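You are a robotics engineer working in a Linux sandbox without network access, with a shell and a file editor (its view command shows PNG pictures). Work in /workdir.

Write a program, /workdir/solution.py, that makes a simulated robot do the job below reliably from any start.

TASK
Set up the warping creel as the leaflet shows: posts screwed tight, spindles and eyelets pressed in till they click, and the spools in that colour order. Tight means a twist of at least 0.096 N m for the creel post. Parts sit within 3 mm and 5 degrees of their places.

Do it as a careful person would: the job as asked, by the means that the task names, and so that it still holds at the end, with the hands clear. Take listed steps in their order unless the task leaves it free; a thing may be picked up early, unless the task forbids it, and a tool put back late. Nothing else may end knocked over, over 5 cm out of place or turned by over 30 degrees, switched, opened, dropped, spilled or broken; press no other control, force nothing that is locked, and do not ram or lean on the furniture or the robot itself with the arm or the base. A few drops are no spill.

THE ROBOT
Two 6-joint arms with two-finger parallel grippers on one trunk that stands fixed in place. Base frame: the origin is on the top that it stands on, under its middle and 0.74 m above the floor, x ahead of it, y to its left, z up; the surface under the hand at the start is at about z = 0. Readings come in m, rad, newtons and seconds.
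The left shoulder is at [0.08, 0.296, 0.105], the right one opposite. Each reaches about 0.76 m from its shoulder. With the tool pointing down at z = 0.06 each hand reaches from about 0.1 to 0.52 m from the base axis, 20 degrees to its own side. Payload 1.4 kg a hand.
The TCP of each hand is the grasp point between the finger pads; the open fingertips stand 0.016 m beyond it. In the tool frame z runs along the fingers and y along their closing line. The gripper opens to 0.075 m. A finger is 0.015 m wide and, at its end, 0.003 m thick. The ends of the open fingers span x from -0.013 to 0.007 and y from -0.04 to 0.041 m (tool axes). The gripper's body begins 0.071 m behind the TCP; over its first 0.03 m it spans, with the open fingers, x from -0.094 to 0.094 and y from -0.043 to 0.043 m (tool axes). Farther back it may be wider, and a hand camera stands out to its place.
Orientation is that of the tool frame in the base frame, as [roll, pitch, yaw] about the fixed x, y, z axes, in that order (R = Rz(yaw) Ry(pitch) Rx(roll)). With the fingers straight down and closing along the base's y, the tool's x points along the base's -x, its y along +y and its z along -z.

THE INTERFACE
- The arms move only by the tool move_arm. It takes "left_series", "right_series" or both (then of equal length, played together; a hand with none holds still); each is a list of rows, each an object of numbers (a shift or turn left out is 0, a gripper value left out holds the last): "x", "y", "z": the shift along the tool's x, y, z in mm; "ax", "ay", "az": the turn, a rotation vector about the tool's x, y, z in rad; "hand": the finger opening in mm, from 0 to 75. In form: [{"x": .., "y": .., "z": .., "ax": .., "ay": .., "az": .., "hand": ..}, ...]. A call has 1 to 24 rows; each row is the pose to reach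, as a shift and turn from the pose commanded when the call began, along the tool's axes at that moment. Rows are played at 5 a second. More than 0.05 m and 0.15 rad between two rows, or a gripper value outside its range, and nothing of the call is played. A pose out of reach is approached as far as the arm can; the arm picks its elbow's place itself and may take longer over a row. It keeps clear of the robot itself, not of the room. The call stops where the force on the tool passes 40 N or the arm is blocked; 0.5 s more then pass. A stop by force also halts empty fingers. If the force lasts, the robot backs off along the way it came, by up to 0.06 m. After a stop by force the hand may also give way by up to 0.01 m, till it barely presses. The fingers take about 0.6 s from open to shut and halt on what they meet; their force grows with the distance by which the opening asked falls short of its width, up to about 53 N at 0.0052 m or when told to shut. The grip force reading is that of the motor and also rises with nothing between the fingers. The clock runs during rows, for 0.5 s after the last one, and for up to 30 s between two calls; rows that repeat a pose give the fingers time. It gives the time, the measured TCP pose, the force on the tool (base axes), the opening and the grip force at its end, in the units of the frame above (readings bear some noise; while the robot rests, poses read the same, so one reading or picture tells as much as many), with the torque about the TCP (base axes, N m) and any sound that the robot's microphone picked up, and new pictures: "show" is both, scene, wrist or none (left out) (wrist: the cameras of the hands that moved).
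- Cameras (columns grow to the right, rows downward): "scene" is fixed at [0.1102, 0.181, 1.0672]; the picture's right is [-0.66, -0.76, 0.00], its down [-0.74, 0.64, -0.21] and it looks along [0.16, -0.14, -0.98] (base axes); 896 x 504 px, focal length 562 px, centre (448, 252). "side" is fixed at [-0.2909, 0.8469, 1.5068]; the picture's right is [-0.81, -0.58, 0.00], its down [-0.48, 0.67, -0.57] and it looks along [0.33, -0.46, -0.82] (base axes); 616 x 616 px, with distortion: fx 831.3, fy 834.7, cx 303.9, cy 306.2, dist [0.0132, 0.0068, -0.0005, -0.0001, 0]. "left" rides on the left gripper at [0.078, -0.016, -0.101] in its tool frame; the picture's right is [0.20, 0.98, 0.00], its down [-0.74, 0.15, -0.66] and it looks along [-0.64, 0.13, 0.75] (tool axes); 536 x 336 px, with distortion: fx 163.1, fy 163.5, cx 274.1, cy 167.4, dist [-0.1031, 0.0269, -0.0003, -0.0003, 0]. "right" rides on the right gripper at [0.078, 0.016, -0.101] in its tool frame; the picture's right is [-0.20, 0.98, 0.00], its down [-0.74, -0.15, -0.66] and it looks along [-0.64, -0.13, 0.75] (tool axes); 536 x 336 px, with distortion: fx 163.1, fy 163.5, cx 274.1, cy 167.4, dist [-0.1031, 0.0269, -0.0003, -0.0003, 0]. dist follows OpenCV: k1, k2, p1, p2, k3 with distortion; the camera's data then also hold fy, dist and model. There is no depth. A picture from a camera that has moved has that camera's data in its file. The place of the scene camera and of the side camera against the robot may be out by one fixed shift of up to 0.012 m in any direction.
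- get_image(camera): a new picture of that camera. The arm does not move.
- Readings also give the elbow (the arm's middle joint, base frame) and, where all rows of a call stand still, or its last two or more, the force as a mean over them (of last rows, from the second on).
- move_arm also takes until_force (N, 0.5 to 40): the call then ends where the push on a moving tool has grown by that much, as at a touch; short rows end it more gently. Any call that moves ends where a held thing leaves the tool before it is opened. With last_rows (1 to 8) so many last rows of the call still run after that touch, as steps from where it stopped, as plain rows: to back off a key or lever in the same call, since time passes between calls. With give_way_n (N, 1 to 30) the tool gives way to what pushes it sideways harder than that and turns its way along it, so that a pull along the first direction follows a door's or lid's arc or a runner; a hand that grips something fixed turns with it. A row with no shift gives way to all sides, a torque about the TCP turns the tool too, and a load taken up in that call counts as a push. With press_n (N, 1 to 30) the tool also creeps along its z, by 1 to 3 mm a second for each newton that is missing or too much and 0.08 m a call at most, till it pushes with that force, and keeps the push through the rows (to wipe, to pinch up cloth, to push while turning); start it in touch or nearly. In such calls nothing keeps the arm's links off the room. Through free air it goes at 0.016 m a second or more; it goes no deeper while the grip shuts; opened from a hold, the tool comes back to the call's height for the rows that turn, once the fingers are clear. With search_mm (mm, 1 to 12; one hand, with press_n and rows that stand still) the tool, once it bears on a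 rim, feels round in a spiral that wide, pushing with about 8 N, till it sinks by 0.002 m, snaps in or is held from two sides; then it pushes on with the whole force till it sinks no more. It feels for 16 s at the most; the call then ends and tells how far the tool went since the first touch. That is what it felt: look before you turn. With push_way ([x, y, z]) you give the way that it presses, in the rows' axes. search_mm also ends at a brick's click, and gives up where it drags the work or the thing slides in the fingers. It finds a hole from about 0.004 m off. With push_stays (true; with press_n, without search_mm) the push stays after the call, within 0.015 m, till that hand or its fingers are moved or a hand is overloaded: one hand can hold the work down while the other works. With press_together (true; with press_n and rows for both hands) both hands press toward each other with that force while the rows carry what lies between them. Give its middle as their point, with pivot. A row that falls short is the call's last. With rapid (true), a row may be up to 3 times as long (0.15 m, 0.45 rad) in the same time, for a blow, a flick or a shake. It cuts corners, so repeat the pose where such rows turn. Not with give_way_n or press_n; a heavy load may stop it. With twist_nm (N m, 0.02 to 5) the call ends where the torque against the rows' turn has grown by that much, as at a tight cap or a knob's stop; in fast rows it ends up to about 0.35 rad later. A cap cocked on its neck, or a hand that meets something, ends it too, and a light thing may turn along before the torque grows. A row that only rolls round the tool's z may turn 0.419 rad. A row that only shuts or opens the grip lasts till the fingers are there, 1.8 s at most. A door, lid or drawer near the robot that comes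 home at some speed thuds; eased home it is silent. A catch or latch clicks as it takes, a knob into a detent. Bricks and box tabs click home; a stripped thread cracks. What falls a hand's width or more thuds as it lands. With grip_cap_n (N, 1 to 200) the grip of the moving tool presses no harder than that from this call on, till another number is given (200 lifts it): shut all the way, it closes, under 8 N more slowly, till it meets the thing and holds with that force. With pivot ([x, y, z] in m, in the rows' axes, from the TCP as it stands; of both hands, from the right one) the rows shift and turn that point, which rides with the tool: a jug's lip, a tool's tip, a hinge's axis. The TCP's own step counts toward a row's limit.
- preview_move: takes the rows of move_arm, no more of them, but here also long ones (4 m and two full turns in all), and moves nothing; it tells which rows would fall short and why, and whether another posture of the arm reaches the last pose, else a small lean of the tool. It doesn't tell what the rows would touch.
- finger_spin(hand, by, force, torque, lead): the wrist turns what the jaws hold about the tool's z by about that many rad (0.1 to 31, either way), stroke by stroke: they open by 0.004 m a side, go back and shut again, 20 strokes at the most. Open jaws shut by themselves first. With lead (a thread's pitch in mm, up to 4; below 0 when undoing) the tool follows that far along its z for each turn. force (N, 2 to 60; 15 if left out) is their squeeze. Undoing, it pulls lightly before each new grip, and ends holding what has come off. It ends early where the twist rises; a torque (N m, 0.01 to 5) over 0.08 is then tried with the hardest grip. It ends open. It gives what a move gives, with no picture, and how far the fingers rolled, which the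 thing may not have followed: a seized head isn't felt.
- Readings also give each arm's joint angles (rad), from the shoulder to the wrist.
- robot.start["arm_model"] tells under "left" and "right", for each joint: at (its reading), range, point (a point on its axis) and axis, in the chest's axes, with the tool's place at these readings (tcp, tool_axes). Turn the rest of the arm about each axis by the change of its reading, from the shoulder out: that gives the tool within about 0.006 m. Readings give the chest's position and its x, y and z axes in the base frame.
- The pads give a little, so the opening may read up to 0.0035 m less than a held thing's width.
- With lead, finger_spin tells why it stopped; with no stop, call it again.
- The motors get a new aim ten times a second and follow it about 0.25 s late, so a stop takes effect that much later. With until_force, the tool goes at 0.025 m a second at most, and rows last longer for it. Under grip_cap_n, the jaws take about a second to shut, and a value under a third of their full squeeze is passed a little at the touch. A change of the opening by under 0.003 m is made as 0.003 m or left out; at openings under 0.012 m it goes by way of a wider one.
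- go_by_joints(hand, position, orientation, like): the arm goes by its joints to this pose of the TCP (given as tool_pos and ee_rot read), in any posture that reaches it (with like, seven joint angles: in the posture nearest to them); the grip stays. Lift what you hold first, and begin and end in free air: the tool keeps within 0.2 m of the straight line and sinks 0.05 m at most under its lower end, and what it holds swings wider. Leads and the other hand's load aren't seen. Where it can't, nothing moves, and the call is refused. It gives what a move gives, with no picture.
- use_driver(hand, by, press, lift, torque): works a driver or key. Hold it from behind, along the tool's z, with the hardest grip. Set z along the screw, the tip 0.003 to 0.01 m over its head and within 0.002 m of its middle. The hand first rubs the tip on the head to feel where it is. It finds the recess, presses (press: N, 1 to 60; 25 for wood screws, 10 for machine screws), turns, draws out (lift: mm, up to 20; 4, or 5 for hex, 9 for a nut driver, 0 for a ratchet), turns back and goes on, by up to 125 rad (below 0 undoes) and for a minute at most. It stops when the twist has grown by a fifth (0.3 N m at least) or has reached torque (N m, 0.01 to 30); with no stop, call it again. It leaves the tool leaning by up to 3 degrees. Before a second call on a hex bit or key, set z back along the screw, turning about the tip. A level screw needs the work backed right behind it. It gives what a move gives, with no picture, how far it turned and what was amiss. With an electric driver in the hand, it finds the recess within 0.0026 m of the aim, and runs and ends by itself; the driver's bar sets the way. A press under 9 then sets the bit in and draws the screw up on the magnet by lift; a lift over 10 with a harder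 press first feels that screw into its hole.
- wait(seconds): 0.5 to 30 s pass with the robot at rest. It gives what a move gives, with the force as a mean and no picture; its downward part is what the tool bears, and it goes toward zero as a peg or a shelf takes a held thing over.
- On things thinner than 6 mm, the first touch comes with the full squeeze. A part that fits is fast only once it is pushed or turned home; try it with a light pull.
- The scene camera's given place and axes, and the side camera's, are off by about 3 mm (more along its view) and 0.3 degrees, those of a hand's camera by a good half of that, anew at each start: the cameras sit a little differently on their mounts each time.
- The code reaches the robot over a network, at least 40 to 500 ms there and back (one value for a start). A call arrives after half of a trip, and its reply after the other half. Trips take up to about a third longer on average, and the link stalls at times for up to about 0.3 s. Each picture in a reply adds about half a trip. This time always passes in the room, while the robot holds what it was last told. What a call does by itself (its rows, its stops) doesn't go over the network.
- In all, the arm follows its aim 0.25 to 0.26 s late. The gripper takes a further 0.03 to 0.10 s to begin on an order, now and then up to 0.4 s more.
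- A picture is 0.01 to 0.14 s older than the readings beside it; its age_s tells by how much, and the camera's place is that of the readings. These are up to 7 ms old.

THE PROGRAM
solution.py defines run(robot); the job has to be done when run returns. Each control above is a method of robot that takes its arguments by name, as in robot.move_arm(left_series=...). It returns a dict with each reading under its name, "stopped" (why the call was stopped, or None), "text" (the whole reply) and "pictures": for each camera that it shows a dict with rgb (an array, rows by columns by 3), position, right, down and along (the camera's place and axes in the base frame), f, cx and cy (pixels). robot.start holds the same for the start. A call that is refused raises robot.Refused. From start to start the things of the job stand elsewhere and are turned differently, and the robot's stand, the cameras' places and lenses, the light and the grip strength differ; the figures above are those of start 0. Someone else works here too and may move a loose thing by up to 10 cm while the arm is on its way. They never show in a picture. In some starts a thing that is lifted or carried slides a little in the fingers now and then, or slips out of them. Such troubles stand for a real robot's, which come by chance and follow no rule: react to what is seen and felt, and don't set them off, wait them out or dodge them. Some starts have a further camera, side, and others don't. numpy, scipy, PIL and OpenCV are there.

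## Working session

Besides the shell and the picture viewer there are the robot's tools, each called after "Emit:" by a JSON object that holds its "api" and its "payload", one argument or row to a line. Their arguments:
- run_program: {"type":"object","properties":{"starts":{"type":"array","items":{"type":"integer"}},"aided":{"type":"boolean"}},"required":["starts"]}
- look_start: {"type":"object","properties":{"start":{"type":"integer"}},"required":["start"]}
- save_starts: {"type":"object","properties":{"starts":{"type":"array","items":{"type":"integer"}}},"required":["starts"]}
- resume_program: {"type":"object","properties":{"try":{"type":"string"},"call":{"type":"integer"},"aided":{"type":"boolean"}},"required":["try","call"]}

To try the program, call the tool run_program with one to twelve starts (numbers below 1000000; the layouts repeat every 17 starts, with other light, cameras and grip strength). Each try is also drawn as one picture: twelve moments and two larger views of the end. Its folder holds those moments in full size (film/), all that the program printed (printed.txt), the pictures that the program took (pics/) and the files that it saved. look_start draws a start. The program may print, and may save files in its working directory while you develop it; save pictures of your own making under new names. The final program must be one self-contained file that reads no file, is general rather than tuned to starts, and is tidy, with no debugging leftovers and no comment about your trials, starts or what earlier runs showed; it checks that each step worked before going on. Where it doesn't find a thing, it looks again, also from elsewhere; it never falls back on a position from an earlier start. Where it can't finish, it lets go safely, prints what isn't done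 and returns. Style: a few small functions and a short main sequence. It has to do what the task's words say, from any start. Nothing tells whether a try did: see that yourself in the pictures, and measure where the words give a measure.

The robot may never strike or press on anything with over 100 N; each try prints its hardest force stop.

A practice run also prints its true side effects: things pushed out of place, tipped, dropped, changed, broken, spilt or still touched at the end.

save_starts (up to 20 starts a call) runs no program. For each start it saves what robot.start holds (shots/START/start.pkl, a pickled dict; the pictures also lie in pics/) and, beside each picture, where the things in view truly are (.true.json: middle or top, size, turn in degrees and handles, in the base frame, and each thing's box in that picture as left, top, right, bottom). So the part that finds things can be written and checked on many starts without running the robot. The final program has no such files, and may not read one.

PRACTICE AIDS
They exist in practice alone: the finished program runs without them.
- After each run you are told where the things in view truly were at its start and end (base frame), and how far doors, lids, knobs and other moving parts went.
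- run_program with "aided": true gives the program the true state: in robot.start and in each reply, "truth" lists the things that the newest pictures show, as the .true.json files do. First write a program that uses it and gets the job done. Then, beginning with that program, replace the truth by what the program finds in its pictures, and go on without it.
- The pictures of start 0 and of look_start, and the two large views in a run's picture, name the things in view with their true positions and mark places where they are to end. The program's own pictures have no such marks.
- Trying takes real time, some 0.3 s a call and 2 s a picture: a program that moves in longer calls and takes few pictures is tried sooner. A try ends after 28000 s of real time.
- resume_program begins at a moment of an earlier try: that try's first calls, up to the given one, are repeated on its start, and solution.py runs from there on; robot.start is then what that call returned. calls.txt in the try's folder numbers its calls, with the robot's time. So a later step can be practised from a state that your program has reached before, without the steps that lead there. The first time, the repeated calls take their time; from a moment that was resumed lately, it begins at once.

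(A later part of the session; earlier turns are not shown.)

```bash
cd /workdir; sed -n 1,260p src/h_skill.py
```

```text
from g_look import *

# ---------------------------------------------------------------- handling the parts

NEAR, HOOK_TILT, PATIENCE = 5 * MM, 14 * DEG, 2400
EASED_GRIP, TURNING_GRIP, TIGHT, THREAD_TURNS, PUSHES = 1, 28, 0.11, 4.4, (8, 14, 19, 24, 28, 32, 35)


class Seat:
    """The place of a part on the part in another seat."""

    def __init__(self, kind, on, place, turn=0.0, part=None):
        self.kind, self.on, self.local, self.part = kind, on, pose(place, Z * turn), part
        self.done, self.presses = False, 0

    def at(self, height=0.0):
        return self.on.part.pose @ self.local @ pose(Z * height)

    def holds(self, thing):
        return thing.pose[2, 2] > 0.95 and norm((thing.pose - self.at())[:3, 3]) < 5 * MM


def has_hold(arm, grip):
    """Whether the fingers stand as far apart as they do with this grip."""
    return abs(arm.opening - grip.width + 1.3 * MM) < 2.7 * MM


def loosen(arm, share=1.0):
    """Allow that the held thing may have slid between the pads."""
    arm.world.doubt(arm.held, share * SLIDE, arm.hand.pose)


def jog(fixture, size):
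    """Allow that a fixture may have been pushed by about size mm."""
    fixture.world.forget(fixture, 1, size * spread(1, 1, 0, 0, 0, 0.3))


def reach_for(shop, thing, grasp):
    """Put the open fingers round a thing, drawing back while they come to rest beside the mark; gives the last view."""
    arm, drift = turn_of(grasp.arm), np.zeros(3)
    start = stand_off(arm, thing.pose @ grasp.turn @ grasp.hold, grasp.opening)
    need(set_opening(arm, grasp.opening) and travel(arm, arm.posture(start)), 'there is no way to the ' + thing.kind)
    for attempt in range(3):
        view = shop.look(arm)
        need(min(other.trust for other in shop.loose()) > LOST, 'things have moved')
        mark = thing.pose @ grasp.turn @ grasp.hold
        need(arm.move(pose(-drift) @ mark, 7 * MM), 'the hand stopped short of the ' + thing.kind)
        miss = (arm.hand.pose - mark)[:3, 3]
        log('   reached', miss / MM, arm.force)
        if norm(miss) < (3.5 + attempt) * MM and miss[2] < 3.5 * MM:
            return view
        drift, force = np.clip(drift + 0.6 * miss, -4 * MM, 4 * MM), norm(arm.force)
        need(arm.move(start) and force < 14, 'something is in the way of the fingers')
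    raise Snag('the fingers do not get round the ' + thing.kind)


def disturbed(before, after):
    """Whether a fixture that one view showed clearly is no longer at its place in the next."""
    tallies = [np.c_[tally, after.tally[thing]] for thing, tally in before.tally.items() if thing.kind in FIXTURES]
    return any(expected.min() > 25 and 0.45 * (shown / expected)[0] > max((shown / expected)[1], 0.18) for expected, shown in tallies)


def take(shop, thing, grasp):
    """Pick a thing up and lift it clear."""
    arm, before = grasp.arm, reach_for(shop, thing, grasp)
    arm.grip(0, grasp.grip.force)
    grips = [grasp.grip] + [GRIPS[thing.kind], *MAKESHIFTS.get(thing.kind, [])] * (grasp.grip is not GRIPS[thing.kind])
    thing.grip = next((grip for grip in grips if has_hold(arm, grip)), grasp.grip)
    hand = arm.hand.pose
    miss = twist(inv(hand) @ thing.pose @ grasp.turn @ grasp.hold)
    log('   gripped %.1f' % (arm.opening / MM), miss / spread(*[1] * 6))
    for kind in FIXTURES[1:]:
        jog(shop[kind], 0.3)
    if arm.opening < 7 * MM:
        shop.phantoms.append((thing.shape, middle(thing)))
    if not has_hold(arm, thing.grip):
        arm.grip(grasp.opening)
        raise Snag('the fingers missed the ' + thing.kind)
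    thing.place(hand @ pose(miss[:3] * (X + Z), miss[3:] * Y) @ inv(grasp.hold), spread(1.2, 0.4, 1.2, 0.5, 3, 0.5), arm.hand, hand)
    arm.held = thing
    need(arm.move(pose(Z * LIFT) @ hand, 5 * MM) and has_hold(arm, thing.grip), 'the %s did not come up' % thing.kind)
    if disturbed(before, shop.look(arm)):
        arm.move(hand, 5 * MM)
        let_go(arm, thing.pose, spread(3, 3, 2, 3, 3, 3))
        raise Snag('the tray came up with the ' + thing.kind)


def let_go(arm, where, sigma, parent=None):
    """Open the fingers, with the thing coming to rest at a pose, and draw the hand back."""
    thing = arm.held
    arm.grip(thing.grip.width + 0.7 * thing.grip.spare)
    arm.held = None
    thing.place(where, sigma, parent)
    arm.world.look(arm)
    arm.move(stand_off(arm, arm.hand.pose, arm.opening), 7 * MM)


def put_down(shop, arm, places):
    """Put the held thing down at the easiest of these resting places, from just above it if the fingers need the room."""
    thing = arm.held
    for drop in (0, 5 * MM, 12 * MM):
        merit, turns = rate_at_rest(arm, thing, thing.grip, pose(drop * Z) @ places, inv(thing.local)[None], least=-2 * MM)
        order = np.argsort(5 * norm(places[:, :3, 3] - thing.pose[:3, 3], axis=1) - merit[:, 0])[:min(np.isfinite(merit).sum(), 5)]
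        for place in places[order] @ turns[order, 0]:
            if travel(arm, arm.posture(pose(Z * (drop + 0.02)) @ place @ inv(thing.local))):
                shop.look(arm)
                need(arm.move(pose(drop * Z) @ place @ inv(thing.local), 5 * MM), 'the %s was not put down' % thing.kind)
                return let_go(arm, pose((thing.pose - place)[:3, 3] * [1, 1, 0]) @ place, spread(2, 2, 2, 2, 2, 2))
    raise Snag('there is no way to put the %s down' % thing.kind)


def shallow_grasp(rail):
    """A grasp on the upper edges of the rail as it lies."""
    level, width, height = section(rail)
    grip, options = GRIPS['rail']._replace(width=width), []
    for arm, x in itertools.product(rail.world.arms, (0, 0.03, -0.03, 0.06, -0.06)):
        tools = level @ [about_z(yaw) @ grasp_pose((x, height / 2), lean * DEG, 0.008) for yaw in (0, np.pi) for lean in range(-45, 46, 15)]
        merits = ease(arm, tools, width, width + grip.spare, LIFT, [rail], 0) - 40 * abs(x) - 10 * tools[:, 2, 2]
        options.append(Grasp(merits.max(), arm, grip, inv(rail.pose) @ tools[merits.argmax()], width + grip.spare, np.eye(4)))
    return max(options, key=lambda grasp: grasp.merit)


def tip_over(shop, rail):
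    """Give the rail a quarter turn toward lying with its holes up: stand it on an edge, past its balance, and let it go."""
    (level, width, height), grasp = section(rail), shallow_grasp(rail)
    need(np.isfinite(grasp.merit), 'the rail cannot be grasped')
    arm, lie, roll, opening = grasp.arm, inv(level) @ rail.pose, np.arctan2(width, height) + 10 * DEG, width + 0.008
    take(shop, rail, grasp)
    places, ways = resting_places(rail, 1500)[:, None], np.array([[way] for way in (1, -1) if way * lie[1, 2] > -0.7])
    poised, fallen = (np.vstack(places @ pose(Z * (width * np.sin(angle) + height * np.cos(angle)) / 2 - shift * ways * Y, ways * angle * X) @ lie)
                      for angle, shift in ((roll, 0), (np.pi / 2, 0.01)))
    tools = poised @ inv(rail.local)
    q = arm.posture(np.array([pose(LIFT * Z) @ tools, tools, tools @ pose(-0.035 * Z)]))
    good = np.flatnonzero((room(q) > 0.06).all(0))[:300]
    need(len(good), 'there is no room to tip the rail over')
    gaps = np.array([clearance(arm, each[good], opening, alone=True) for each in q])
    merit = np.minimum(gaps - np.array([[20], [-3], [4]]) * MM, 3 * MM).min(0) - MM * effort(arm, q[0, good])
    log('   tip', len(good), np.sort(merit)[-3:] / MM, gaps[:, merit.argmax()] / MM)
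    for i in good[np.argsort(-merit)[:min(np.sum(merit > -8 * MM), 5)]]:
        if travel(arm, q[0, i]):
            shop.look(arm)
            need(arm.move(pose(-1.5 * MM * Z) @ poised[i] @ inv(rail.local), 4 * MM), 'the rail was not put down')
            log('   poised', twist(inv(poised[i]) @ rail.pose) / spread(*[1] * 6), arm.force)
            arm.grip(opening)
            arm.held = None
            settle(rail, fallen[i], 2)
            arm.move(tools[i] @ pose(-0.035 * Z), 5 * MM)
            return
    raise Snag('there is no room to tip the rail over')


class Fitting:
    """Guides the part in an arm's fingers into its seat, while the other hand's camera watches from the side."""

    def __init__(self, arm, seat):
        self.arm, self.seat, self.part, self.grip, self.shop = arm, seat, arm.held, arm.held.grip, arm.world
        merit, turns = rate_at_seat(arm, self.part, seat, inv(self.part.local)[None], least=-2 * MM)
        need(np.isfinite(merit[0]), 'the %s is held awry' % seat.kind)
        self.turn, tips = turns[0], np.outer(POST_ROW, X) if seat.kind == 'rail' else [Z * self.part.shape.bounds[0, 2]]
        self.tips = np.array(sorted(tips, key=lambda tip: norm(apply(self.part.local, tip))))
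        self.aims = np.tile(Z * (self.grip.entry + HOVER), (len(tips), 1))
        self.misses, self.lean = [[] for _ in tips], np.zeros(3)

    def homes(self):
        return apply(self.seat.at() @ self.turn, self.tips)

    def offsets(self):
        """Where each tip of the part is against its home."""
        return apply(self.part.pose, self.tips) - self.homes()

    def drifts(self):
        """How far each tip is wont to end beside its aim."""
        return np.array([sum(misses, np.zeros(3)) / (len(misses) + 0.5) for misses in self.misses])

    def tool(self):
        """The tool pose that puts the tips at their aims."""
        centre, aims = self.homes().mean(0), self.aims - self.drifts()
        levers = self.homes() - centre
        turn = self.lean + np.cross(levers, aims).sum(0) / (np.square(levers).sum() + 1e-9)
        return pose(centre + aims.mean(0), turn) @ pose(-centre) @ self.seat.at() @ self.turn @ inv(self.part.local)

    def check(self, moved):
        need(moved and has_hold(self.arm, self.grip), 'the %s met something' % self.seat.kind)

    def go(self, k, height, step):
        self.aims[k, 2] = height
        self.check(self.arm.move(self.tool(), step))

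    def watch(self, k):
        """Bring the other hand's camera to where it sees a tip well, from another side than before."""
        other, ring = self.arm.other, 7 * MM * heading(np.arange(4) * np.pi / 2)
        points = apply(self.part.pose, self.tips[k]) + np.vstack([0 * Z, ring, ring + 8 * MM * Z, 0.03 * Z, 0.06 * Z])
        eyes = [arm.camera.pose[:3, 3] for arm in (self.arm, other)][:1 + bool(self.misses[k])]
        any(travel(other, q) for q in viewpoints(other, points, (0.16, 0.38), eyes, sideways=True)[:6])

    def look(self, share):
        loosen(self.arm, share)
        views = [self.shop.look(arm) for arm in self.shop.arms]
        if share == 1 and self.seat.kind in ('post', 'spindle'):
            slide_into_place(self.part, views)
        need(self.part.trust > LOST, 'the %s is not to be seen in the hand' % self.seat.kind)

    def approach(self, k, aside):
        """Bring a tip to a point just over its hole."""
        self.aims[k] = Z * (self.grip.entry + NEAR) + aside
        for _ in range(4):
            if norm((self.offsets() - self.aims)[k] * [1, 1, 0.3]) < 1.2 * MM:
                return
            self.check(self.arm.move(self.tool(), 3 * MM) if k else self.arm.creep(self.tool()))
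            log('     near', self.offsets()[k] / MM)
            self.misses[k].append((self.offsets() - self.aims + self.drifts())[k].clip(-5 * MM, 5 * MM))

    def sinks(self, k):
        """Lower a tip into its hole; tells whether it went along, by the arm's readings and then by the pictures."""
        for depth in (5 * MM, min(self.grip.entry - self.grip.release + MM, 11 * MM)):
            self.go(k, self.grip.entry - depth, 3 * MM)
            log('     sink %.0f' % (depth / MM), self.offsets()[k] / MM, self.arm.force)
            if self.offsets()[k, 2] > self.grip.entry - 1.2 * MM - 0.3 * depth:
                return False
        self.look(0.3)
        log('     seen', self.offsets()[k] / MM)
        return self.offsets()[k, 2] < self.grip.entry - 4 * MM and norm(self.offsets()[k, :2]) < 4 * MM

    def enter(self, k):
        """Get one tip into its hole, trying again a little aside while it lands on the rim."""
        entry = self.grip.entry
        for attempt in range(13):
            if attempt % 6 == 0:
                self.watch(k)
            self.look(0.3 if attempt % 3 else 1)
            log('   hover', k, attempt, self.offsets()[k] / MM, 'in hand', twist(self.part.local) / spread(*[1] * 6))
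            self.approach(k, heading(2.4 * attempt) * np.clip(0.35 * (attempt - 3), 0, 2.5) * MM)
            if attempt:
                if self.sinks(k):
                    return
                self.go(k, entry + HOVER, 6 * MM)
                jog(self.shop.base, 0.2)
        raise Snag('the %s does not go in' % self.seat.kind)

    def lower(self):
        if self.offsets()[:, 2].max() > self.grip.release + 0.02:
            park(self.arm.other)
        self.go(slice(None), self.grip.release - MM, 5 * MM)
        log('   down', self.offsets().ravel() / MM, self.arm.force)
        need((self.offsets()[:, 2] < self.grip.entry - 2.5 * MM).all(), 'the %s sticks' % self.seat.kind)

    def run(self):
        need(any(travel(self.arm, self.arm.posture(pose(Z * more) @ self.tool())) for more in (0.01, 0)),
             'there is no way to the seat of the ' + self.seat.kind)
        for k in range(len(self.tips)):
            self.enter(k)
        self.lower()
        self.seat.part = self.part
        jog(self.shop.base, 0.3)
        let_go(self.arm, self.seat.at(self.grip.release - MM), spread(0.3, 0.3, 2, 0.5, 0.5, 0), self.seat.on.part)
        self.shop.look(self.arm.other)
        log('   seated', twist(inv(self.seat.at()) @ self.part.pose) / spread(*[1] * 6), self.part.trust)
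        need(self.part.trust > LOST, 'the %s did not stay in its seat' % self.seat.kind)
```

```bash
cd /workdir; sed -n 260,500p src/h_skill.py; cat src/a_geo.py
```

```text
class Hooking(Fitting):
    """Fits a stubby peg whose place in the fingers is vague: it is drawn tilted over its hole till its low edge catches."""

    def aim(self, way, along, aside, height):
        """Aim at the pose in which the peg leans toward a level way; the rest is in mm from the hole's mouth."""
        self.lean = HOOK_TILT * np.cross(Z, way)
        self.aims[0] = (along * way + aside * np.cross(Z, way) + height * Z) * MM + self.grip.entry * Z
        return self.tool()

    def ways(self):
        """Level ways toward which the arm has room to tilt the peg, the best first."""
        closing = self.arm.hand.pose[:3, 1]
        ways = heading(np.arctan2(closing[1], closing[0]) + np.arange(8) * np.pi / 4)
        q = self.arm.posture(np.array([[self.aim(way, along, 0, height) for along, height in ((0, -6), (-9, 6), (7, 0))] for way in ways]))
        gaps = clearance(self.arm, np.nan_to_num(q[:, 0]), alone=True)
        merit = 20 * np.minimum(room(q).min(1), 0.12) + np.minimum(gaps / MM, 2) - np.abs(ways @ closing)
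        return ways[np.argsort(-merit)[:np.sum((room(q).min(1) > 0.02) & (gaps > -2 * MM))]]

    def depth(self):
        return self.grip.entry - self.offsets()[0, 2]

    def catches(self, way, aside):
        """Draw the peg along a line over the hole, from the flat beside it; tells whether it dropped."""
        across = np.cross(Z, way)
        for along, height in ((-9, 5), (-9, -8), (-5, -8), (-2, -8), (1, -8), (4, -8), (7, -8)):
            if not self.arm.move(self.aim(way, along, aside, height), 3 * MM):
                return False
            log('     hook', self.offsets()[0] @ np.c_[way, across] / MM, '%.1f' % (self.depth() / MM))
            if along == -9:
                self.flat = self.depth()
            if self.depth() > min(self.flat + 2.5 * MM, 6 * MM):
                return True
            if along in (-9, 4):
                self.misses[0].append(across * np.clip((self.offsets() - self.aims + self.drifts())[0] @ across, -4 * MM, 4 * MM))
        return self.depth() > 3 * MM and self.flat < 2 * MM

    def sunk(self):
        return self.depth() > min(self.flat + 6.5 * MM, 7.5 * MM)

    def rights(self):
        """Let the caught peg swing in an eased grip while its head is brought over the hole; tells whether it went deep."""
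        self.misses, self.aims = [[]], self.offsets()
        self.go(0, self.aims[0, 2] - MM, 2 * MM)
        self.arm.grip(0, EASED_GRIP)
        closing = unit(self.arm.hand.pose[:3, 1] * [1, 1, 0])
        over = closing * (self.offsets()[0] @ closing)
        log('     eased', self.offsets()[0] / MM, self.arm.force, '%.1f' % (self.arm.opening / MM))
        for aside in (0, 3, -3, 0):
            if not self.sunk():
                self.lean, self.aims[0] = np.zeros(3), over + aside * MM * np.cross(closing, Z)
                self.go(0, self.grip.release - 3 * MM, 2 * MM)
                log('     sink', self.offsets()[0] / MM, self.arm.force)
        return self.sunk() and norm(self.offsets()[0, :2]) < 8 * MM

    def enter(self, k):
        for turn in range(2):
            self.watch(k)
            self.look(1)
            log('   hover', k, turn, self.offsets()[k] / MM, 'in hand', twist(self.part.local) / spread(*[1] * 6))
            for way in self.ways()[:turn + 1][-1:]:
                for aside in (0, 2.3, -2.3, 4.5, -4.5):
                    if self.catches(way, aside) and self.rights():
                        return
                    self.aims = self.offsets()
                    self.go(k, self.grip.entry + 8 * MM, 5 * MM)
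                    self.arm.grip(0, self.grip.force)
                    jog(self.shop.base, 0.2)
        raise Snag('the %s does not go in' % self.seat.kind)

    def lower(self):
        """A peg that has sunk is let go however deep it gets: pulling it back would lift the rail."""
        self.aims = self.offsets() * [1, 1, 0] + Z * (self.grip.release - 2 * MM)
        self.arm.move(self.tool(), 2 * MM)
        log('   down', self.offsets().ravel() / MM, self.arm.force)


def drag(arm, q):
    """Play a stroke; gives the mean torque that the wrist bore in it."""
    torques = []
    for part in np.array_split(q[1:], 2):
        need(arm.play(part, rest=0) or 'left the tool' in arm.reply['text'], 'the post could not be turned')
        torques += [STIFFNESS[5] * arm.strain[5], arm.reply[arm.side + '_wrist_torque'][2]]
    return np.mean(torques)


def screw(shop, seat):
    """Turn a post stroke by stroke till the fingers, with a squeeze that twists well enough, twice slip on it."""
    post = seat.part
    arm, hold = turning_hold(post)
    q = stroke(turn_of(arm), post, hold)
    need(len(q) > 6 and set_opening(arm, 0.04) and travel(arm, arm.posture(stand_off(arm, arm.tool(q[0]), 0.04))),
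         'there is no way to turn the post')
    shop.look(arm)
    need(post.trust > LOST and arm.move(arm.tool(stroke(arm, post, hold)[0]), 7 * MM), 'the post is not within reach')
    turned, slips = 0, 0
    while (slips < 2 or turned < THREAD_TURNS) and turned < 2 * THREAD_TURNS:
        q = stroke(arm, post, hold)
        need(arm.play(q[:1]) and arm.grip(0, TURNING_GRIP) and has_hold(arm, post.grip), 'the fingers missed the post')
        torque = drag(arm, q)
        arm.grip(0.036)
        torque += drag(arm, q[::-1])
        turned, slips = turned + (len(q) - 1) * 6.5 / 360, (slips + 1) * (torque > TIGHT)
        jog(shop.base, 2.5 if slips else 0.5)
        shop.forget(post, 1, spread(0, 0, 0.6, 0, 0, 0))
        shop.look(arm)
        log('   stroke %.2f torque %.2f' % (turned, torque), twist(inv(seat.at()) @ post.pose) / spread(*[1] * 6))
    arm.move(stand_off(arm, arm.hand.pose, arm.opening), 7 * MM)
    need(slips >= 2, 'the post does not tighten')


def press(shop, seat):
    """Bear down on a part with the shut fingertips, ever harder, till it clicks."""
    part = seat.part
    top = Z * part.shape.bounds[1, 2]
    options = sorted((option for arm in shop.arms for option in push_poses(arm, apply(part.pose, top))), key=lambda o: o[0])
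    for _, arm, tool in options[:5]:
        if set_opening(turn_of(arm), 0) and travel(arm, arm.posture(pose(apply(part.pose, top) + 0.014 * Z) @ tool)):
            break
    else:
        raise Snag('there is no way to press the ' + seat.kind)
    for height in (5 * MM, -2 * MM):
        shop.look(arm)
        need(part.trust > LOST and arm.move(pose(apply(part.pose, top) + height * Z) @ tool, 3 * MM), 'the %s is not within reach' % seat.kind)
    q, clicks, seat.presses = arm.q, arm.clicks, seat.presses + 1
    give = yielding(arm, q, apply(part.pose, top))
    log('   press', arm.side, 'lean %.0f' % (np.arccos(-tool[2, 2]) / DEG), give * 30 / DEG)
    for force in PUSHES:
        if not arm.steer([forward(np.clip(q + force * give, LOW + 0.003, HIGH - 0.003), arm.side)] * 2) or arm.clicks > clicks:
            break
        log('    push', force, arm.force, (arm.q - q) / DEG)
    arm.steer([forward(q + share * force * give, arm.side) for share in (0.6, 0.3, 0, 0)])
    arm.move(pose(apply(part.pose, top) + 0.014 * Z) @ tool, 5 * MM)
    jog(shop.base, 1)
    shop.look(arm)
    need(arm.clicks > clicks, 'the %s did not click' % seat.kind)


def bring(shop, seat):
    """Fetch a part and set it into its seat; if no one grasp will do for that, put it down in between."""
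    for _ in range(6):
        thing = fetch(shop, seat.kind)
        if seat.holds(thing):
            seat.part = thing
            return thing.place(seat.at(2 * MM), spread(0.3, 0.3, 2, 0.5, 0.5, 0), seat.on.part)
        if seat.kind == 'rail' and thing.pose[2, 2] < 0.7:
            tip_over(shop, thing)
            continue
        grasp, rest = plan(thing, seat)
        need(grasp, 'the %s cannot be grasped' % seat.kind)
        log(' ', seat.kind, middle(thing) / MM, grasp.arm.side, 'merit %.1f' % grasp.merit, twist(grasp.hold) / spread(*[1] * 6), 'rest' if rest is not None else '')
        take(shop, thing, grasp)
        if rest is None:
            return (Hooking if seat.kind == 'eyelet' else Fitting)(grasp.arm, seat).run()
        put_down(shop, grasp.arm, rest[None])
        thing.tries = -1
    raise Snag('the %s cannot be brought to its seat' % seat.kind)


def lift_out(arm):
    """Raise the held thing straight up till it is clear of everything, or as far as the arm can."""
    tools = pose(Z * np.arange(0.02, 0.125, 0.01)[:, None]) @ arm.hand.pose
    tools = tools[np.cumprod(joint_room(arm.posture(tools)) > 0.01) > 0]
    if len(tools):
        arm.move(tools[np.minimum(clearance(arm, arm.posture(tools), load=load_of(arm), alone=True), 0.02).argmax()], 5 * MM)


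def free_hands(shop):
    """Get both hands empty and clear of things."""
    for arm in shop.arms:
        thing = arm.held
        if thing and has_hold(arm, thing.grip):
            lift_out(turn_of(arm))
            put_down(shop, arm, resting_places(thing))
        elif thing:
            thing.place(thing.pose, np.zeros(6))
            arm.held, thing.trust = None, 2 * LOST
        if clearance(arm, arm.q[None]) < 0.01:
            arm.grip(min(arm.opening + 0.008, 0.075))
            arm.move(stand_off(arm, arm.hand.pose, arm.opening), 7 * MM)


def recover(shop, seat):
    """After a snag, empty the hands and find again what has left its place; an eyelet that won't click may have."""
    free_hands(shop)
    if seat.part and (seat.part.trust < LOST or seat.kind == 'eyelet' and seat.presses > 2):
        part, trust = seat.part, seat.part.trust
        part.place(part.pose, np.zeros(6))
        part.trust, part.tries, seat.part, seat.presses = trust, -1, None, 0
    catch_up(shop, [])
    need(seat.on.part.trust > 10 * LOST, 'the %s has left its place' % seat.on.kind)


def mount(shop, seat):
    """Fill a seat and make its part fast, with fresh tries after snags."""
    deadline, shop.berth = shop.clock() + PATIENCE, BERTH
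    for attempt in itertools.count():
        try:
            if attempt:
                recover(shop, seat)
            if seat.part is None:
                bring(shop, seat)
            if seat.kind in FASTENING:
                FASTENING[seat.kind](shop, seat)
            seat.part.place(seat.at(), spread(0.2, 0.2, 0.3, 0.15, 0.15, 0), seat.on.part)
            seat.done = True
            return
        except (Snag, ValueError, shop.robot.Refused) as snag:
            log('SNAG', snag, '' if isinstance(snag, Snag) else __import__('traceback').format_exc())
            need(attempt < 15 and shop.clock() < deadline, str(snag))
            for arm in shop.arms:
                arm.shunned.append(arm.q)


FASTENING = {'post': screw, 'spindle': press, 'eyelet': press}


def seats_of(base, colours):
    """The seats of the creel, in the order of the leaflet."""
    base = Seat('base', None, (0, 0, 0), part=base)
    posts = [Seat('post', base, (0, y, BASE_TOP)) for y in POST_ROW]
    spindles = [Seat('spindle', base, (0, y, BASE_TOP)) for y in ROW]
    spools = [Seat(colour, spindle, (0, 0, 0.005)) for colour, spindle in zip(colours, spindles)]
    rail = Seat('rail', base, (0, 0, BASE_TOP + POST_HEIGHT), 90 * DEG)
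    return [*posts, *spindles, *spools, rail, *(Seat('eyelet', rail, (x, 0, RAIL_HEIGHT)) for x in ROW)]


def clear_hands(shop):
    """Put down what is still held and fold both arms away."""
    for step, subject in [(free_hands, shop)] + [(park, arm) for arm in shop.arms * 2]:
        try:
            step(subject)
        except (Snag, ValueError, shop.robot.Refused) as snag:
            print('The hands may not be clear, as %s.' % snag)
import itertools
from collections import namedtuple
from functools import cached_property

import cv2
import numpy as np
from scipy.sparse.csgraph import dijkstra
from scipy.spatial.transform import Rotation

# ---------------------------------------------------------------- geometry and kinematics

X, Y, Z = np.eye(3)
MM, DEG = 0.001, np.pi / 180
inv, norm = np.linalg.inv, np.linalg.norm


def log(*words):  # dev
    log.out(*words)  # dev
log.out = print  # dev


class Snag(Exception):
    """A step didn't work out."""


def need(condition, complaint):
    if not condition:
        raise Snag(complaint)


def unit(v):
    return v / np.maximum(norm(v, axis=-1, keepdims=True), 1e-12)


def pose(shift=(0, 0, 0), turn=(0, 0, 0)):
    """4x4 pose(s) from shift(s) and rotation vector(s)."""
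    shift, turn = np.broadcast_arrays(np.asarray(shift, float), np.asarray(turn, float))
    out = np.zeros(shift.shape[:-1] + (4, 4))
    out[..., :3, :3] = Rotation.from_rotvec(turn.reshape(-1, 3).copy()).as_matrix().reshape(out[..., :3, :3].shape)
    out[..., :3, 3], out[..., 3, 3] = shift, 1
    return out


def frame(origin, x, z):
    """Pose with this z axis and its x axis as near to x as can be."""
    z = unit(np.asarray(z, float))
    y = unit(np.cross(z, x))
    return np.vstack([np.column_stack([np.cross(y, z), y, z, origin]), [0, 0, 0, 1]])


def twist(m):
    """Shift and rotation vector of a pose."""
    return np.r_[m[:3, 3], Rotation.from_matrix(m[:3, :3]).as_rotvec()]


def apply(m, points):
    return np.asarray(points, float) @ np.swapaxes(m[..., :3, :3], -1, -2) + (m[..., None, :3, 3] if m.ndim > 2 else m[:3, 3])


def about_z(angles):
    return pose((0, 0, 0), Z * np.asarray(angles)[..., None])


def heading(angle):
    return np.stack([np.cos(angle), np.sin(angle), np.zeros_like(angle)], -1)


SHOULDER = {'left': np.array([0.06, 0.3, 0.105]), 'right': np.array([0.06, -0.3, 0.105])}
AXES = np.array([Z, Y, Y, Y, -Z, X])
LINKS = np.array([[0, 0, 0], [0.02, 0, 0], [0, 0, 0.264], [0.245, 0, 0.06], [0.074, 0, 0], [0, 0, 0]])
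TOOL = frame([0.1663, 0, -0.044], -Z, X)
LOW = np.array([-2.5, -1.536, -1.536, -1.536, -1.536, -2.059])
HIGH = np.array([2.5, 2.059, 1.45, 1.536, 1.536, 2.059])


def link_frames(q, side):
    """Frames of the six links and of the tool at joint angles q (..., 6)."""
    q = np.asarray(q, float)
    m, out = pose(SHOULDER[side]), []
    for i in range(6):
        m = m @ pose(LINKS[i], q[..., i, None] * AXES[i])
        out.append(m)
    return out + [m @ TOOL]


def forward(q, side):
    return link_frames(q, side)[-1]


def inverse(m, side):
    """Joint angles (elbow up) for tool pose(s) m; NaN where out of reach."""
    x, z = m[..., :3, 0], m[..., :3, 2]
    wrist = m[..., :3, 3] + TOOL[2, 3] * x - TOOL[0, 3] * z - SHOULDER[side]
    yaw = np.arctan2(wrist[..., 1], wrist[..., 0])
    c, s = np.cos(yaw), np.sin(yaw)
    pitch = np.arctan2(-z[..., 2], z[..., 0] * c + z[..., 1] * s)
    out = np.hypot(wrist[..., 0], wrist[..., 1]) - LINKS[1, 0] - LINKS[4, 0] * np.cos(pitch)
    up = wrist[..., 2] + LINKS[4, 0] * np.sin(pitch)
    a, b, d = norm(LINKS[2]), norm(LINKS[3]), np.hypot(out, up)
    with np.errstate(invalid='ignore'):
        shoulder = np.arctan2(out, up) - np.arccos((a * a + d * d - b * b) / (2 * a * d))
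        elbow = np.arccos((d * d - a * a - b * b) / (2 * a * b)) - np.arctan2(LINKS[3, 0], LINKS[3, 2])
    top = np.stack([np.sin(pitch) * c, np.sin(pitch) * s, np.cos(pitch)], -1)
    return np.stack([yaw, shoulder, elbow, (pitch - shoulder - elbow + np.pi) % (2 * np.pi) - np.pi,
                     np.arcsin(np.clip(z[..., 0] * s - z[..., 1] * c, -1, 1)),
                     np.arctan2(-(np.cross(top, x) * z).sum(-1), -(top * x).sum(-1))], -1)


def joint_room(q):
    """Angle left to the nearest joint limit; negative if beyond it or out of reach."""
    return np.nan_to_num(np.minimum(q - LOW, HIGH - q).min(-1), nan=-1)
```

```bash
cd /workdir; cat src/g_look.py
```

```text
from f_grasp import *

# ---------------------------------------------------------------- looking

FIXTURES = ('base', 'spindle board', 'spool board')
PARTS = ('rail', 'post', 'post', *COLOURS, *['spindle'] * 4, *['eyelet'] * 4)
LOST, BERTH, SLIDE = -4, 0.035, spread(2.5, 0.1, 2.5, 0.1, 2.5, 0.1)
# The share of its outline that a find has to show, where that isn't the usual one.
PLAIN = {**dict.fromkeys(FIXTURES, 0.42), 'eyelet': 0.36, **dict.fromkeys(('blue', 'red', 'yellow'), 0.15)}
PARKED = np.array([1, -0.6, 0, 1.4, 0, 0])
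# Where the leaflet draws the spools, from left to right, in two of its panels.
DRAWN = np.array([[(0, -0.1256 - 0.0168 * i, 0.203 - 0.0025 * i), (0, -0.0234 - 0.0172 * i, 0.0685 - 0.0023 * i)] for i in range(4)])


class Shop(World):
    """The robot and the things of the job."""

    def __init__(self, robot):
        super().__init__()
        self.robot, self.rng, self.bare = robot, np.random.default_rng(0), np.zeros(GRID.shape[:2], bool)
        self.arms, self.phantoms = [Arm(self, robot, side) for side in SHOULDER], []
        self.clutter, self.berth = np.ones(self.bare.shape), BERTH
        self.scene = Node(self, picture_pose(robot.start['pictures']['scene']), spread(7, 7, 7, 0.3, 0.3, 0.5))
        for kind in ('mast', 'unseen'):
            Node(self, np.eye(4), kind=kind)
        for kind in (*FIXTURES, 'label', 'leaflet', 'wall', *PARTS):
            Node(self, kind=kind)
        self.base = self['base']

    def __getitem__(self, kind):
        return next(node for node in self.nodes if node.kind == kind)

    def clock(self):
        return self.arms[0].reply['t']

    def missing(self, kind):
        return [node for node in self.nodes if node.kind == kind and not node.known]

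    def loose(self, kinds=PARTS):
        return [thing for thing in self.things if thing.kind in kinds and thing.parent is None]

    def suspect(self, thing):
        """Allow that a fixture has been pushed or a held thing has slid a long way; tells whether the thing is such."""
        if thing.kind in FIXTURES:
            self.forget(thing, 1, spread(10, 10, 0, 0, 0, 2.5))
        holders = [arm for arm in self.arms if arm.held is thing]
        for arm in holders:
            self.forget(arm.hand, 1, 4 * HAND_DOUBT)
            self.doubt(thing, 3 * SLIDE, arm.hand.pose)
        return thing.kind in FIXTURES or bool(holders)

    def look(self, arm=None, picture=None):
        """Take a picture with a hand's camera, else the scene camera, and bring the model into line with it."""
        name = arm.side if arm else 'scene'
        view = View(picture or self.robot.get_image(camera=name)['pictures'][name], arm.camera if arm else self.scene)
        for each in self.arms:
            view.hide(np.c_[each.balls(each.q)])
        things = [thing for thing in self.seen if thing.kind != 'leaflet' or self['unseen'].known]
        view.tally = self.fit(view, things, self.suspect) if things else {}
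        if view.fitted:
            self.bare |= bare_table(view)
            self.clutter = clutter_gap(self, Ground(self))
            for thing, (expected, shown) in view.tally.items():
                thing.trust = min(thing.trust + shown - 0.17 * expected, 2)
        if arm:
            view.camera = None
        return view


def park(arm):
    """Fold the arm up out of the way; tells whether it got there."""
    goal = PARKED * np.r_[np.sign(SHOULDER[arm.side][1]), np.ones(5)]
    return norm(goal - arm.q) < 0.1 or travel(arm, goal) or travel(arm, goal * np.r_[0, np.ones(5)])


def turn_of(arm):
    """Make room for this arm."""
    park(arm.other)
    return arm


def view_of(shop, point, distance, arm=None, views=()):
    """Views (one or none) of a point by a hand's camera, if possible from another side than these views."""
    arms = [arm] if arm else sorted(shop.arms, key=lambda arm: norm(point - SHOULDER[arm.side]))
    for more, arm in itertools.product((0, 0.05, 0.1, 0.2), arms):
        if norm(point - SHOULDER[arm.side]) < 0.8:
            for q in viewpoints(turn_of(arm), [point + 0.02 * Z], [distance + more - 0.02] * 2, [view.pose[:3, 3] for view in views])[:2]:
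                if travel(arm, q):
                    view = shop.look(arm)
                    return [view] if view.fitted or sum(expected for expected, _ in view.tally.values()) < 30 else []
    return []


def close_views(shop, point):
    """Views of a point from close by and from two sides."""
    views = view_of(shop, point, 0.19)
    return views + view_of(shop, point, 0.19, views=views)


def overview(shop):
    """A view by the scene camera, with both arms out of its way."""
    for arm in shop.arms:
        park(arm)
    return shop.look()


def middle(thing):
    return apply(thing.pose, thing.shape.bounds.mean(0))


def settle(thing, where, size):
    """Put a thing at rest at a pose that is good to about size mm and degrees."""
    flat = spread(1, 1, 0, 0, 0, 0.4) if thing.shape.boxes else spread(1, 1, 0.2, 0.3, 0.3, 0)
    centre = pose(apply(where, thing.shape.bounds.mean(0)))
    thing.place(where, size * (flat if where[2, 2] > 0.9995 else spread(1, 1, 0.7, 1, 1, 1)), axes=centre)


def outline_shown(thing, views, local):
    """How much outline the views should show of a thing if it had this pose, and how much of it they do show."""
    before, thing.local = thing.local, local
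    tally = sum((Edges(thing.world, view, [thing]).tally()[0] for view in views), np.zeros(2))
    thing.local = before
    return tally


def slide_into_place(thing, views, flips=(0,)):
    """Slide a long rod along its axis, and with flips turn it end for end, to where the views show it best."""
    def merit(local):
        return outline_shown(thing, views, local) @ [-0.2, 1]

    start, length = thing.local, thing.shape.bounds[:, 2].sum()
    best = max((start @ pose(Z * (shift * MM + flip * length), X * np.pi * flip) for flip in flips for shift in range(-14, 15)), key=merit)
    log('   slide', twist(inv(start) @ best) / spread(*[1] * 6), merit(best) - merit(start))
    thing.local = best if merit(best) > merit(start) + 3 / len(flips) else start


def refit(thing, views, where):
    settle(thing, where, 1.5)
    for view in views:
        thing.world.fit(view, [thing])


def trial(thing, views, where, weight):
    """How well views agree with a thing that is fitted to them from this pose on."""
    before = thing.world.state()
    refit(thing, views, where)
    expected, shown = outline_shown(thing, views, thing.local)
    thing.world.restore(before)
    return np.sqrt(weight) * shown - 0.2 * expected


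def section(rail):
    """The level frame in the middle of the rail, and the width and height of the rail as it lies."""
    size = np.diff(rail.shape.bounds, axis=0)[0, 1:]
    return frame(middle(rail), rail.pose[:3, 0], Z), *(size if abs(rail.pose[2, 2]) > 0.7 else size[::-1])


def find_roll(rail, views):
    """Roll the model of the rail onto the face that it lies on; only its underside has holes for the posts."""
    level, width, height = section(rail)
    rolled = level @ pose(Z * (width - height) / 2, X * np.pi / 2) @ inv(level) @ rail.pose
    log('   roll', round(rail.pose[2, 2]), trial(rail, views, rolled, 1), trial(rail, views, rail.pose, 1))
    if trial(rail, views, rolled, 1) > trial(rail, views, rail.pose, 1):
        refit(rail, views, rolled)
    for corner in apply(level, list(itertools.product(POST_ROW, (0.08, -0.08), [0]))):
        flipped = rail.pose @ pose(Z * RAIL_HEIGHT, X * np.pi)
        gain = (outline_shown(rail, views, flipped) - outline_shown(rail, views, rail.pose)) @ [-0.3, 1]
        log('   flip', outline_shown(rail, views, flipped) - outline_shown(rail, views, rail.pose), gain)
        if abs(gain) > 2:
            return settle(rail, flipped if gain > 0 else rail.pose, 1.2)
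        views = view_of(rail.world, corner, 0.19) + views


def locate(shop, kind, views):
    """Put the missing things of a kind where these views show them; gives the place of a find too faint to count."""
    search = views and shop.missing(kind) and Search(shop, [view.follow() for view in views], kind)
    for thing in shop.missing(kind) if search else []:
        where, expected, shown = search.best()
        log('   locate', kind, where[:3, 3] / MM, where[:3, 2], '%.0f %.2f' % (shown, shown / (expected + 1e-9)))
        if shown < max(PLAIN.get(kind, 0.32) * expected, 12 if kind == 'eyelet' else 20):
            return where[:3, 3] if shown > 0.25 * expected else None
        if kind == 'eyelet':
            where = max(search.rivals(where), key=lambda rival: trial(thing, views, *rival))[0]
        refit(thing, views, where)
        if kind == 'post' and thing.pose[2, 2] < 0.9:
            slide_into_place(thing, views, (0, 1))
        settle(thing, thing.pose, 1.2)


def hunt(shop, kind, near, views, enough=1):
    """Look from above, after each faint find, and ever wider round a place, till enough loose things of a kind are known.

    Finds within a berth of the clutter count for less; the longer the hunt takes, the narrower that berth is made."""
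    spiral = (np.clip(near + 0.08 * np.sqrt(i) * heading(2.4 * i), [0.1, -0.55, 0], [0.5, 0.85, 0]) for i in itertools.count())
    hints, later = [], []
    for turn in range(24):
        hint = locate(shop, kind, views + later[-6:])
        if len(shop.loose([kind])) >= enough:
            return
        if turn == 16:
            shop.phantoms.clear()
        if turn % 8 == 0:
            shop.berth = min(shop.berth, BERTH / 3 ** (turn // 8))
            views = [view for view in views if not view.camera] + [overview(shop)]
        elif hint is not None and all(norm(hint - old) > 0.03 for old in hints):
            hints.append(hint)
            later += close_views(shop, hint)
        else:
            later += view_of(shop, next(spiral), 0.24) + view_of(shop, next(spiral), 0.24)
    raise Snag('no %s is to be seen' % kind)


def shades(shop, views, points):
    """The mean colour of each row of points, by the views that show them; NaN if none does."""
    total, count = 0, 0
    for view in views:
        pixels, sight = view.follow().project(points), points - view.pose[:3, 3]
        depth, away = shop.cast(view.pose[:3, 3], unit(sight).reshape(-1, 3))[0].reshape(sight.shape[:2]), norm(sight, axis=2)
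        weight = (view.shows(pixels) * (depth > away - 5 * MM) * (view.focal[0] / away) ** 2)[..., None]
        total, count = total + (weight * view.sample(view.balanced(), pixels)).sum(1), count + weight.sum(1)
    return total / np.where(count > 0, count, np.nan)


def find_front(shop, views):
    """Turn the model of the base so that its label lies where the views show it."""
    label = SHAPES['label'].edges[:, :3] * [0.5, 0.9, 1] + SHAPES['label'].bounds.mean(0) * [0.5, 0, 0]
    for _ in range(4):
        front, back = shades(shop, views, apply(shop.base.pose, [label, label * [-1, 1, 1]]))[:, 2]
        log('   front', front, back)
        if abs(front - back) > 0.2:
            shop.base.place(shop.base.pose @ about_z(np.pi * (back > front)), np.zeros(6))
            return shop['label'].place(shop.base.pose, np.zeros(6), shop.base)
        views = view_of(shop, middle(shop.base), 0.34, views=views) or views
    raise Snag("the base's label is not to be seen")


def read_leaflet(shop, views):
    """The colours of the spools, from left to right, as the leaflet draws them."""
    points = apply(shop['leaflet'].pose, (DRAWN[:, :, None] + Z * np.array([[-3], [0], [3]]) * MM).reshape(4, -1, 3))
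    for _ in range(5):
        tints = chroma(shades(shop, views, points))
        tints -= tints.mean(0)
        fits = sorted((np.sum(unit(tints.ravel()) * TINTS[[COLOUR[name] for name in order]].ravel()), order)
                      for order in itertools.permutations(COLOURS))
        log('   leaflet', fits[-1], fits[-2][0])
        if fits[-1][0] > 1.02 * fits[-2][0] > 1:
            return fits[-1][1]
        views = views + view_of(shop, points.mean((0, 1)), 0.3, views=views)
    raise Snag('the leaflet cannot be read')


def survey(shop):
    """Find the fixtures and the tall parts from high above; gives the order of the colours."""
    views = [shop.look(picture=shop.robot.start['pictures']['scene'])]
    for arm in shop.arms:
        arm.play(arm.sweep(arm.q, arm.q - [0, 0.55, 0, 0, 0, 0]), rest=0)
    views.append(overview(shop))
    for kind in FIXTURES[::-1]:
        hunt(shop, kind, np.array([0.3, 0.15, 0]), views)
    shop.forget(shop.base, 0, np.zeros(6))
    for arm in shop.arms[::-1]:
        board = min((middle(shop[kind]) for kind in FIXTURES[1:]), key=lambda at: -at[1] * SHOULDER[arm.side][1])
        for share in (0.55, 0.1, 1.1):
            views += view_of(shop, share * board + (1 - share) * middle(shop.base), 0.36, arm, views[-1:])
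    find_front(shop, views)
    for kind in ('leaflet', 'rail', 'post', *COLOURS):
        hunt(shop, kind, home(shop, kind), views, PARTS.count(kind) or 1)
    locate(shop, 'spindle', views)
    sheet = shop['leaflet'].pose
    shop['wall'].place(frame(sheet[:3, 3], sheet[:3, 0], Z), np.zeros(6))
    order = read_leaflet(shop, views)
    shop['unseen'].known = False
    return order


def home(shop, kind):
    """Where things of a kind are first looked for."""
    if kind == 'leaflet':
        return apply(shop.base.pose, 0.2 * X)
    return middle(shop['spool board' if kind in (*COLOURS, 'eyelet') else 'spindle board'])


def catch_up(shop, views):
    """Find those things again that the pictures no longer show at their places."""
    for thing in shop.loose((*FIXTURES, *PARTS)):
        if thing.trust < LOST:
            log('   lost', thing.kind, thing.trust)
            before, count, thing.known = thing.pose, len(shop.loose([thing.kind])), False
            hunt(shop, thing.kind, before[:3, 3], views, 0 if thing.kind in ('spindle', 'eyelet') else count)
            if thing is shop.base and thing.pose[:3, 0] @ before[:3, 0] < 0:
                settle(thing, thing.pose @ about_z(np.pi), 1.2)


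def covered(thing):
    """Whether another loose thing lies on this one."""
    balls = thing.shape.balls
    raised = apply(thing.pose, balls[:, :3]) + Z * np.array([8, 16, 24])[:, None, None] * MM
    return solid_gap([other for other in thing.world.loose() if other is not thing], raised, balls[:, 3]).min() < -2 * MM


def fetch(shop, kind):
    """A loose thing of a kind that lies free, just seen from close by."""
    for _ in range(8):
        if not shop.loose([kind]):
            lost = shop.missing(kind)[0]
            hunt(shop, kind, middle(lost) if lost.pose[:3, 3].any() else home(shop, kind), [])
        thing = min(shop.loose([kind]), key=lambda thing: (covered(thing), thing.tries))
        spot, tries, thing.tries = middle(thing), thing.tries, 0
        settle(thing, thing.pose, 2)
        views = close_views(shop, spot)
        if views and kind == 'rail':
            find_roll(thing, views)
        elif views and (kind in ('spindle', 'eyelet') or thing.pose[2, 2] < 0.9):
            thing.known = False
            locate(shop, kind, views)
        catch_up(shop, views)
        near = [other for other in shop.loose([kind]) if norm(middle(other) - spot) < 0.02]
        for thing in near[:1]:
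            thing.tries = tries + 1
            if views and not covered(thing):
                return thing
    raise Snag('no %s can be made out' % kind)
```

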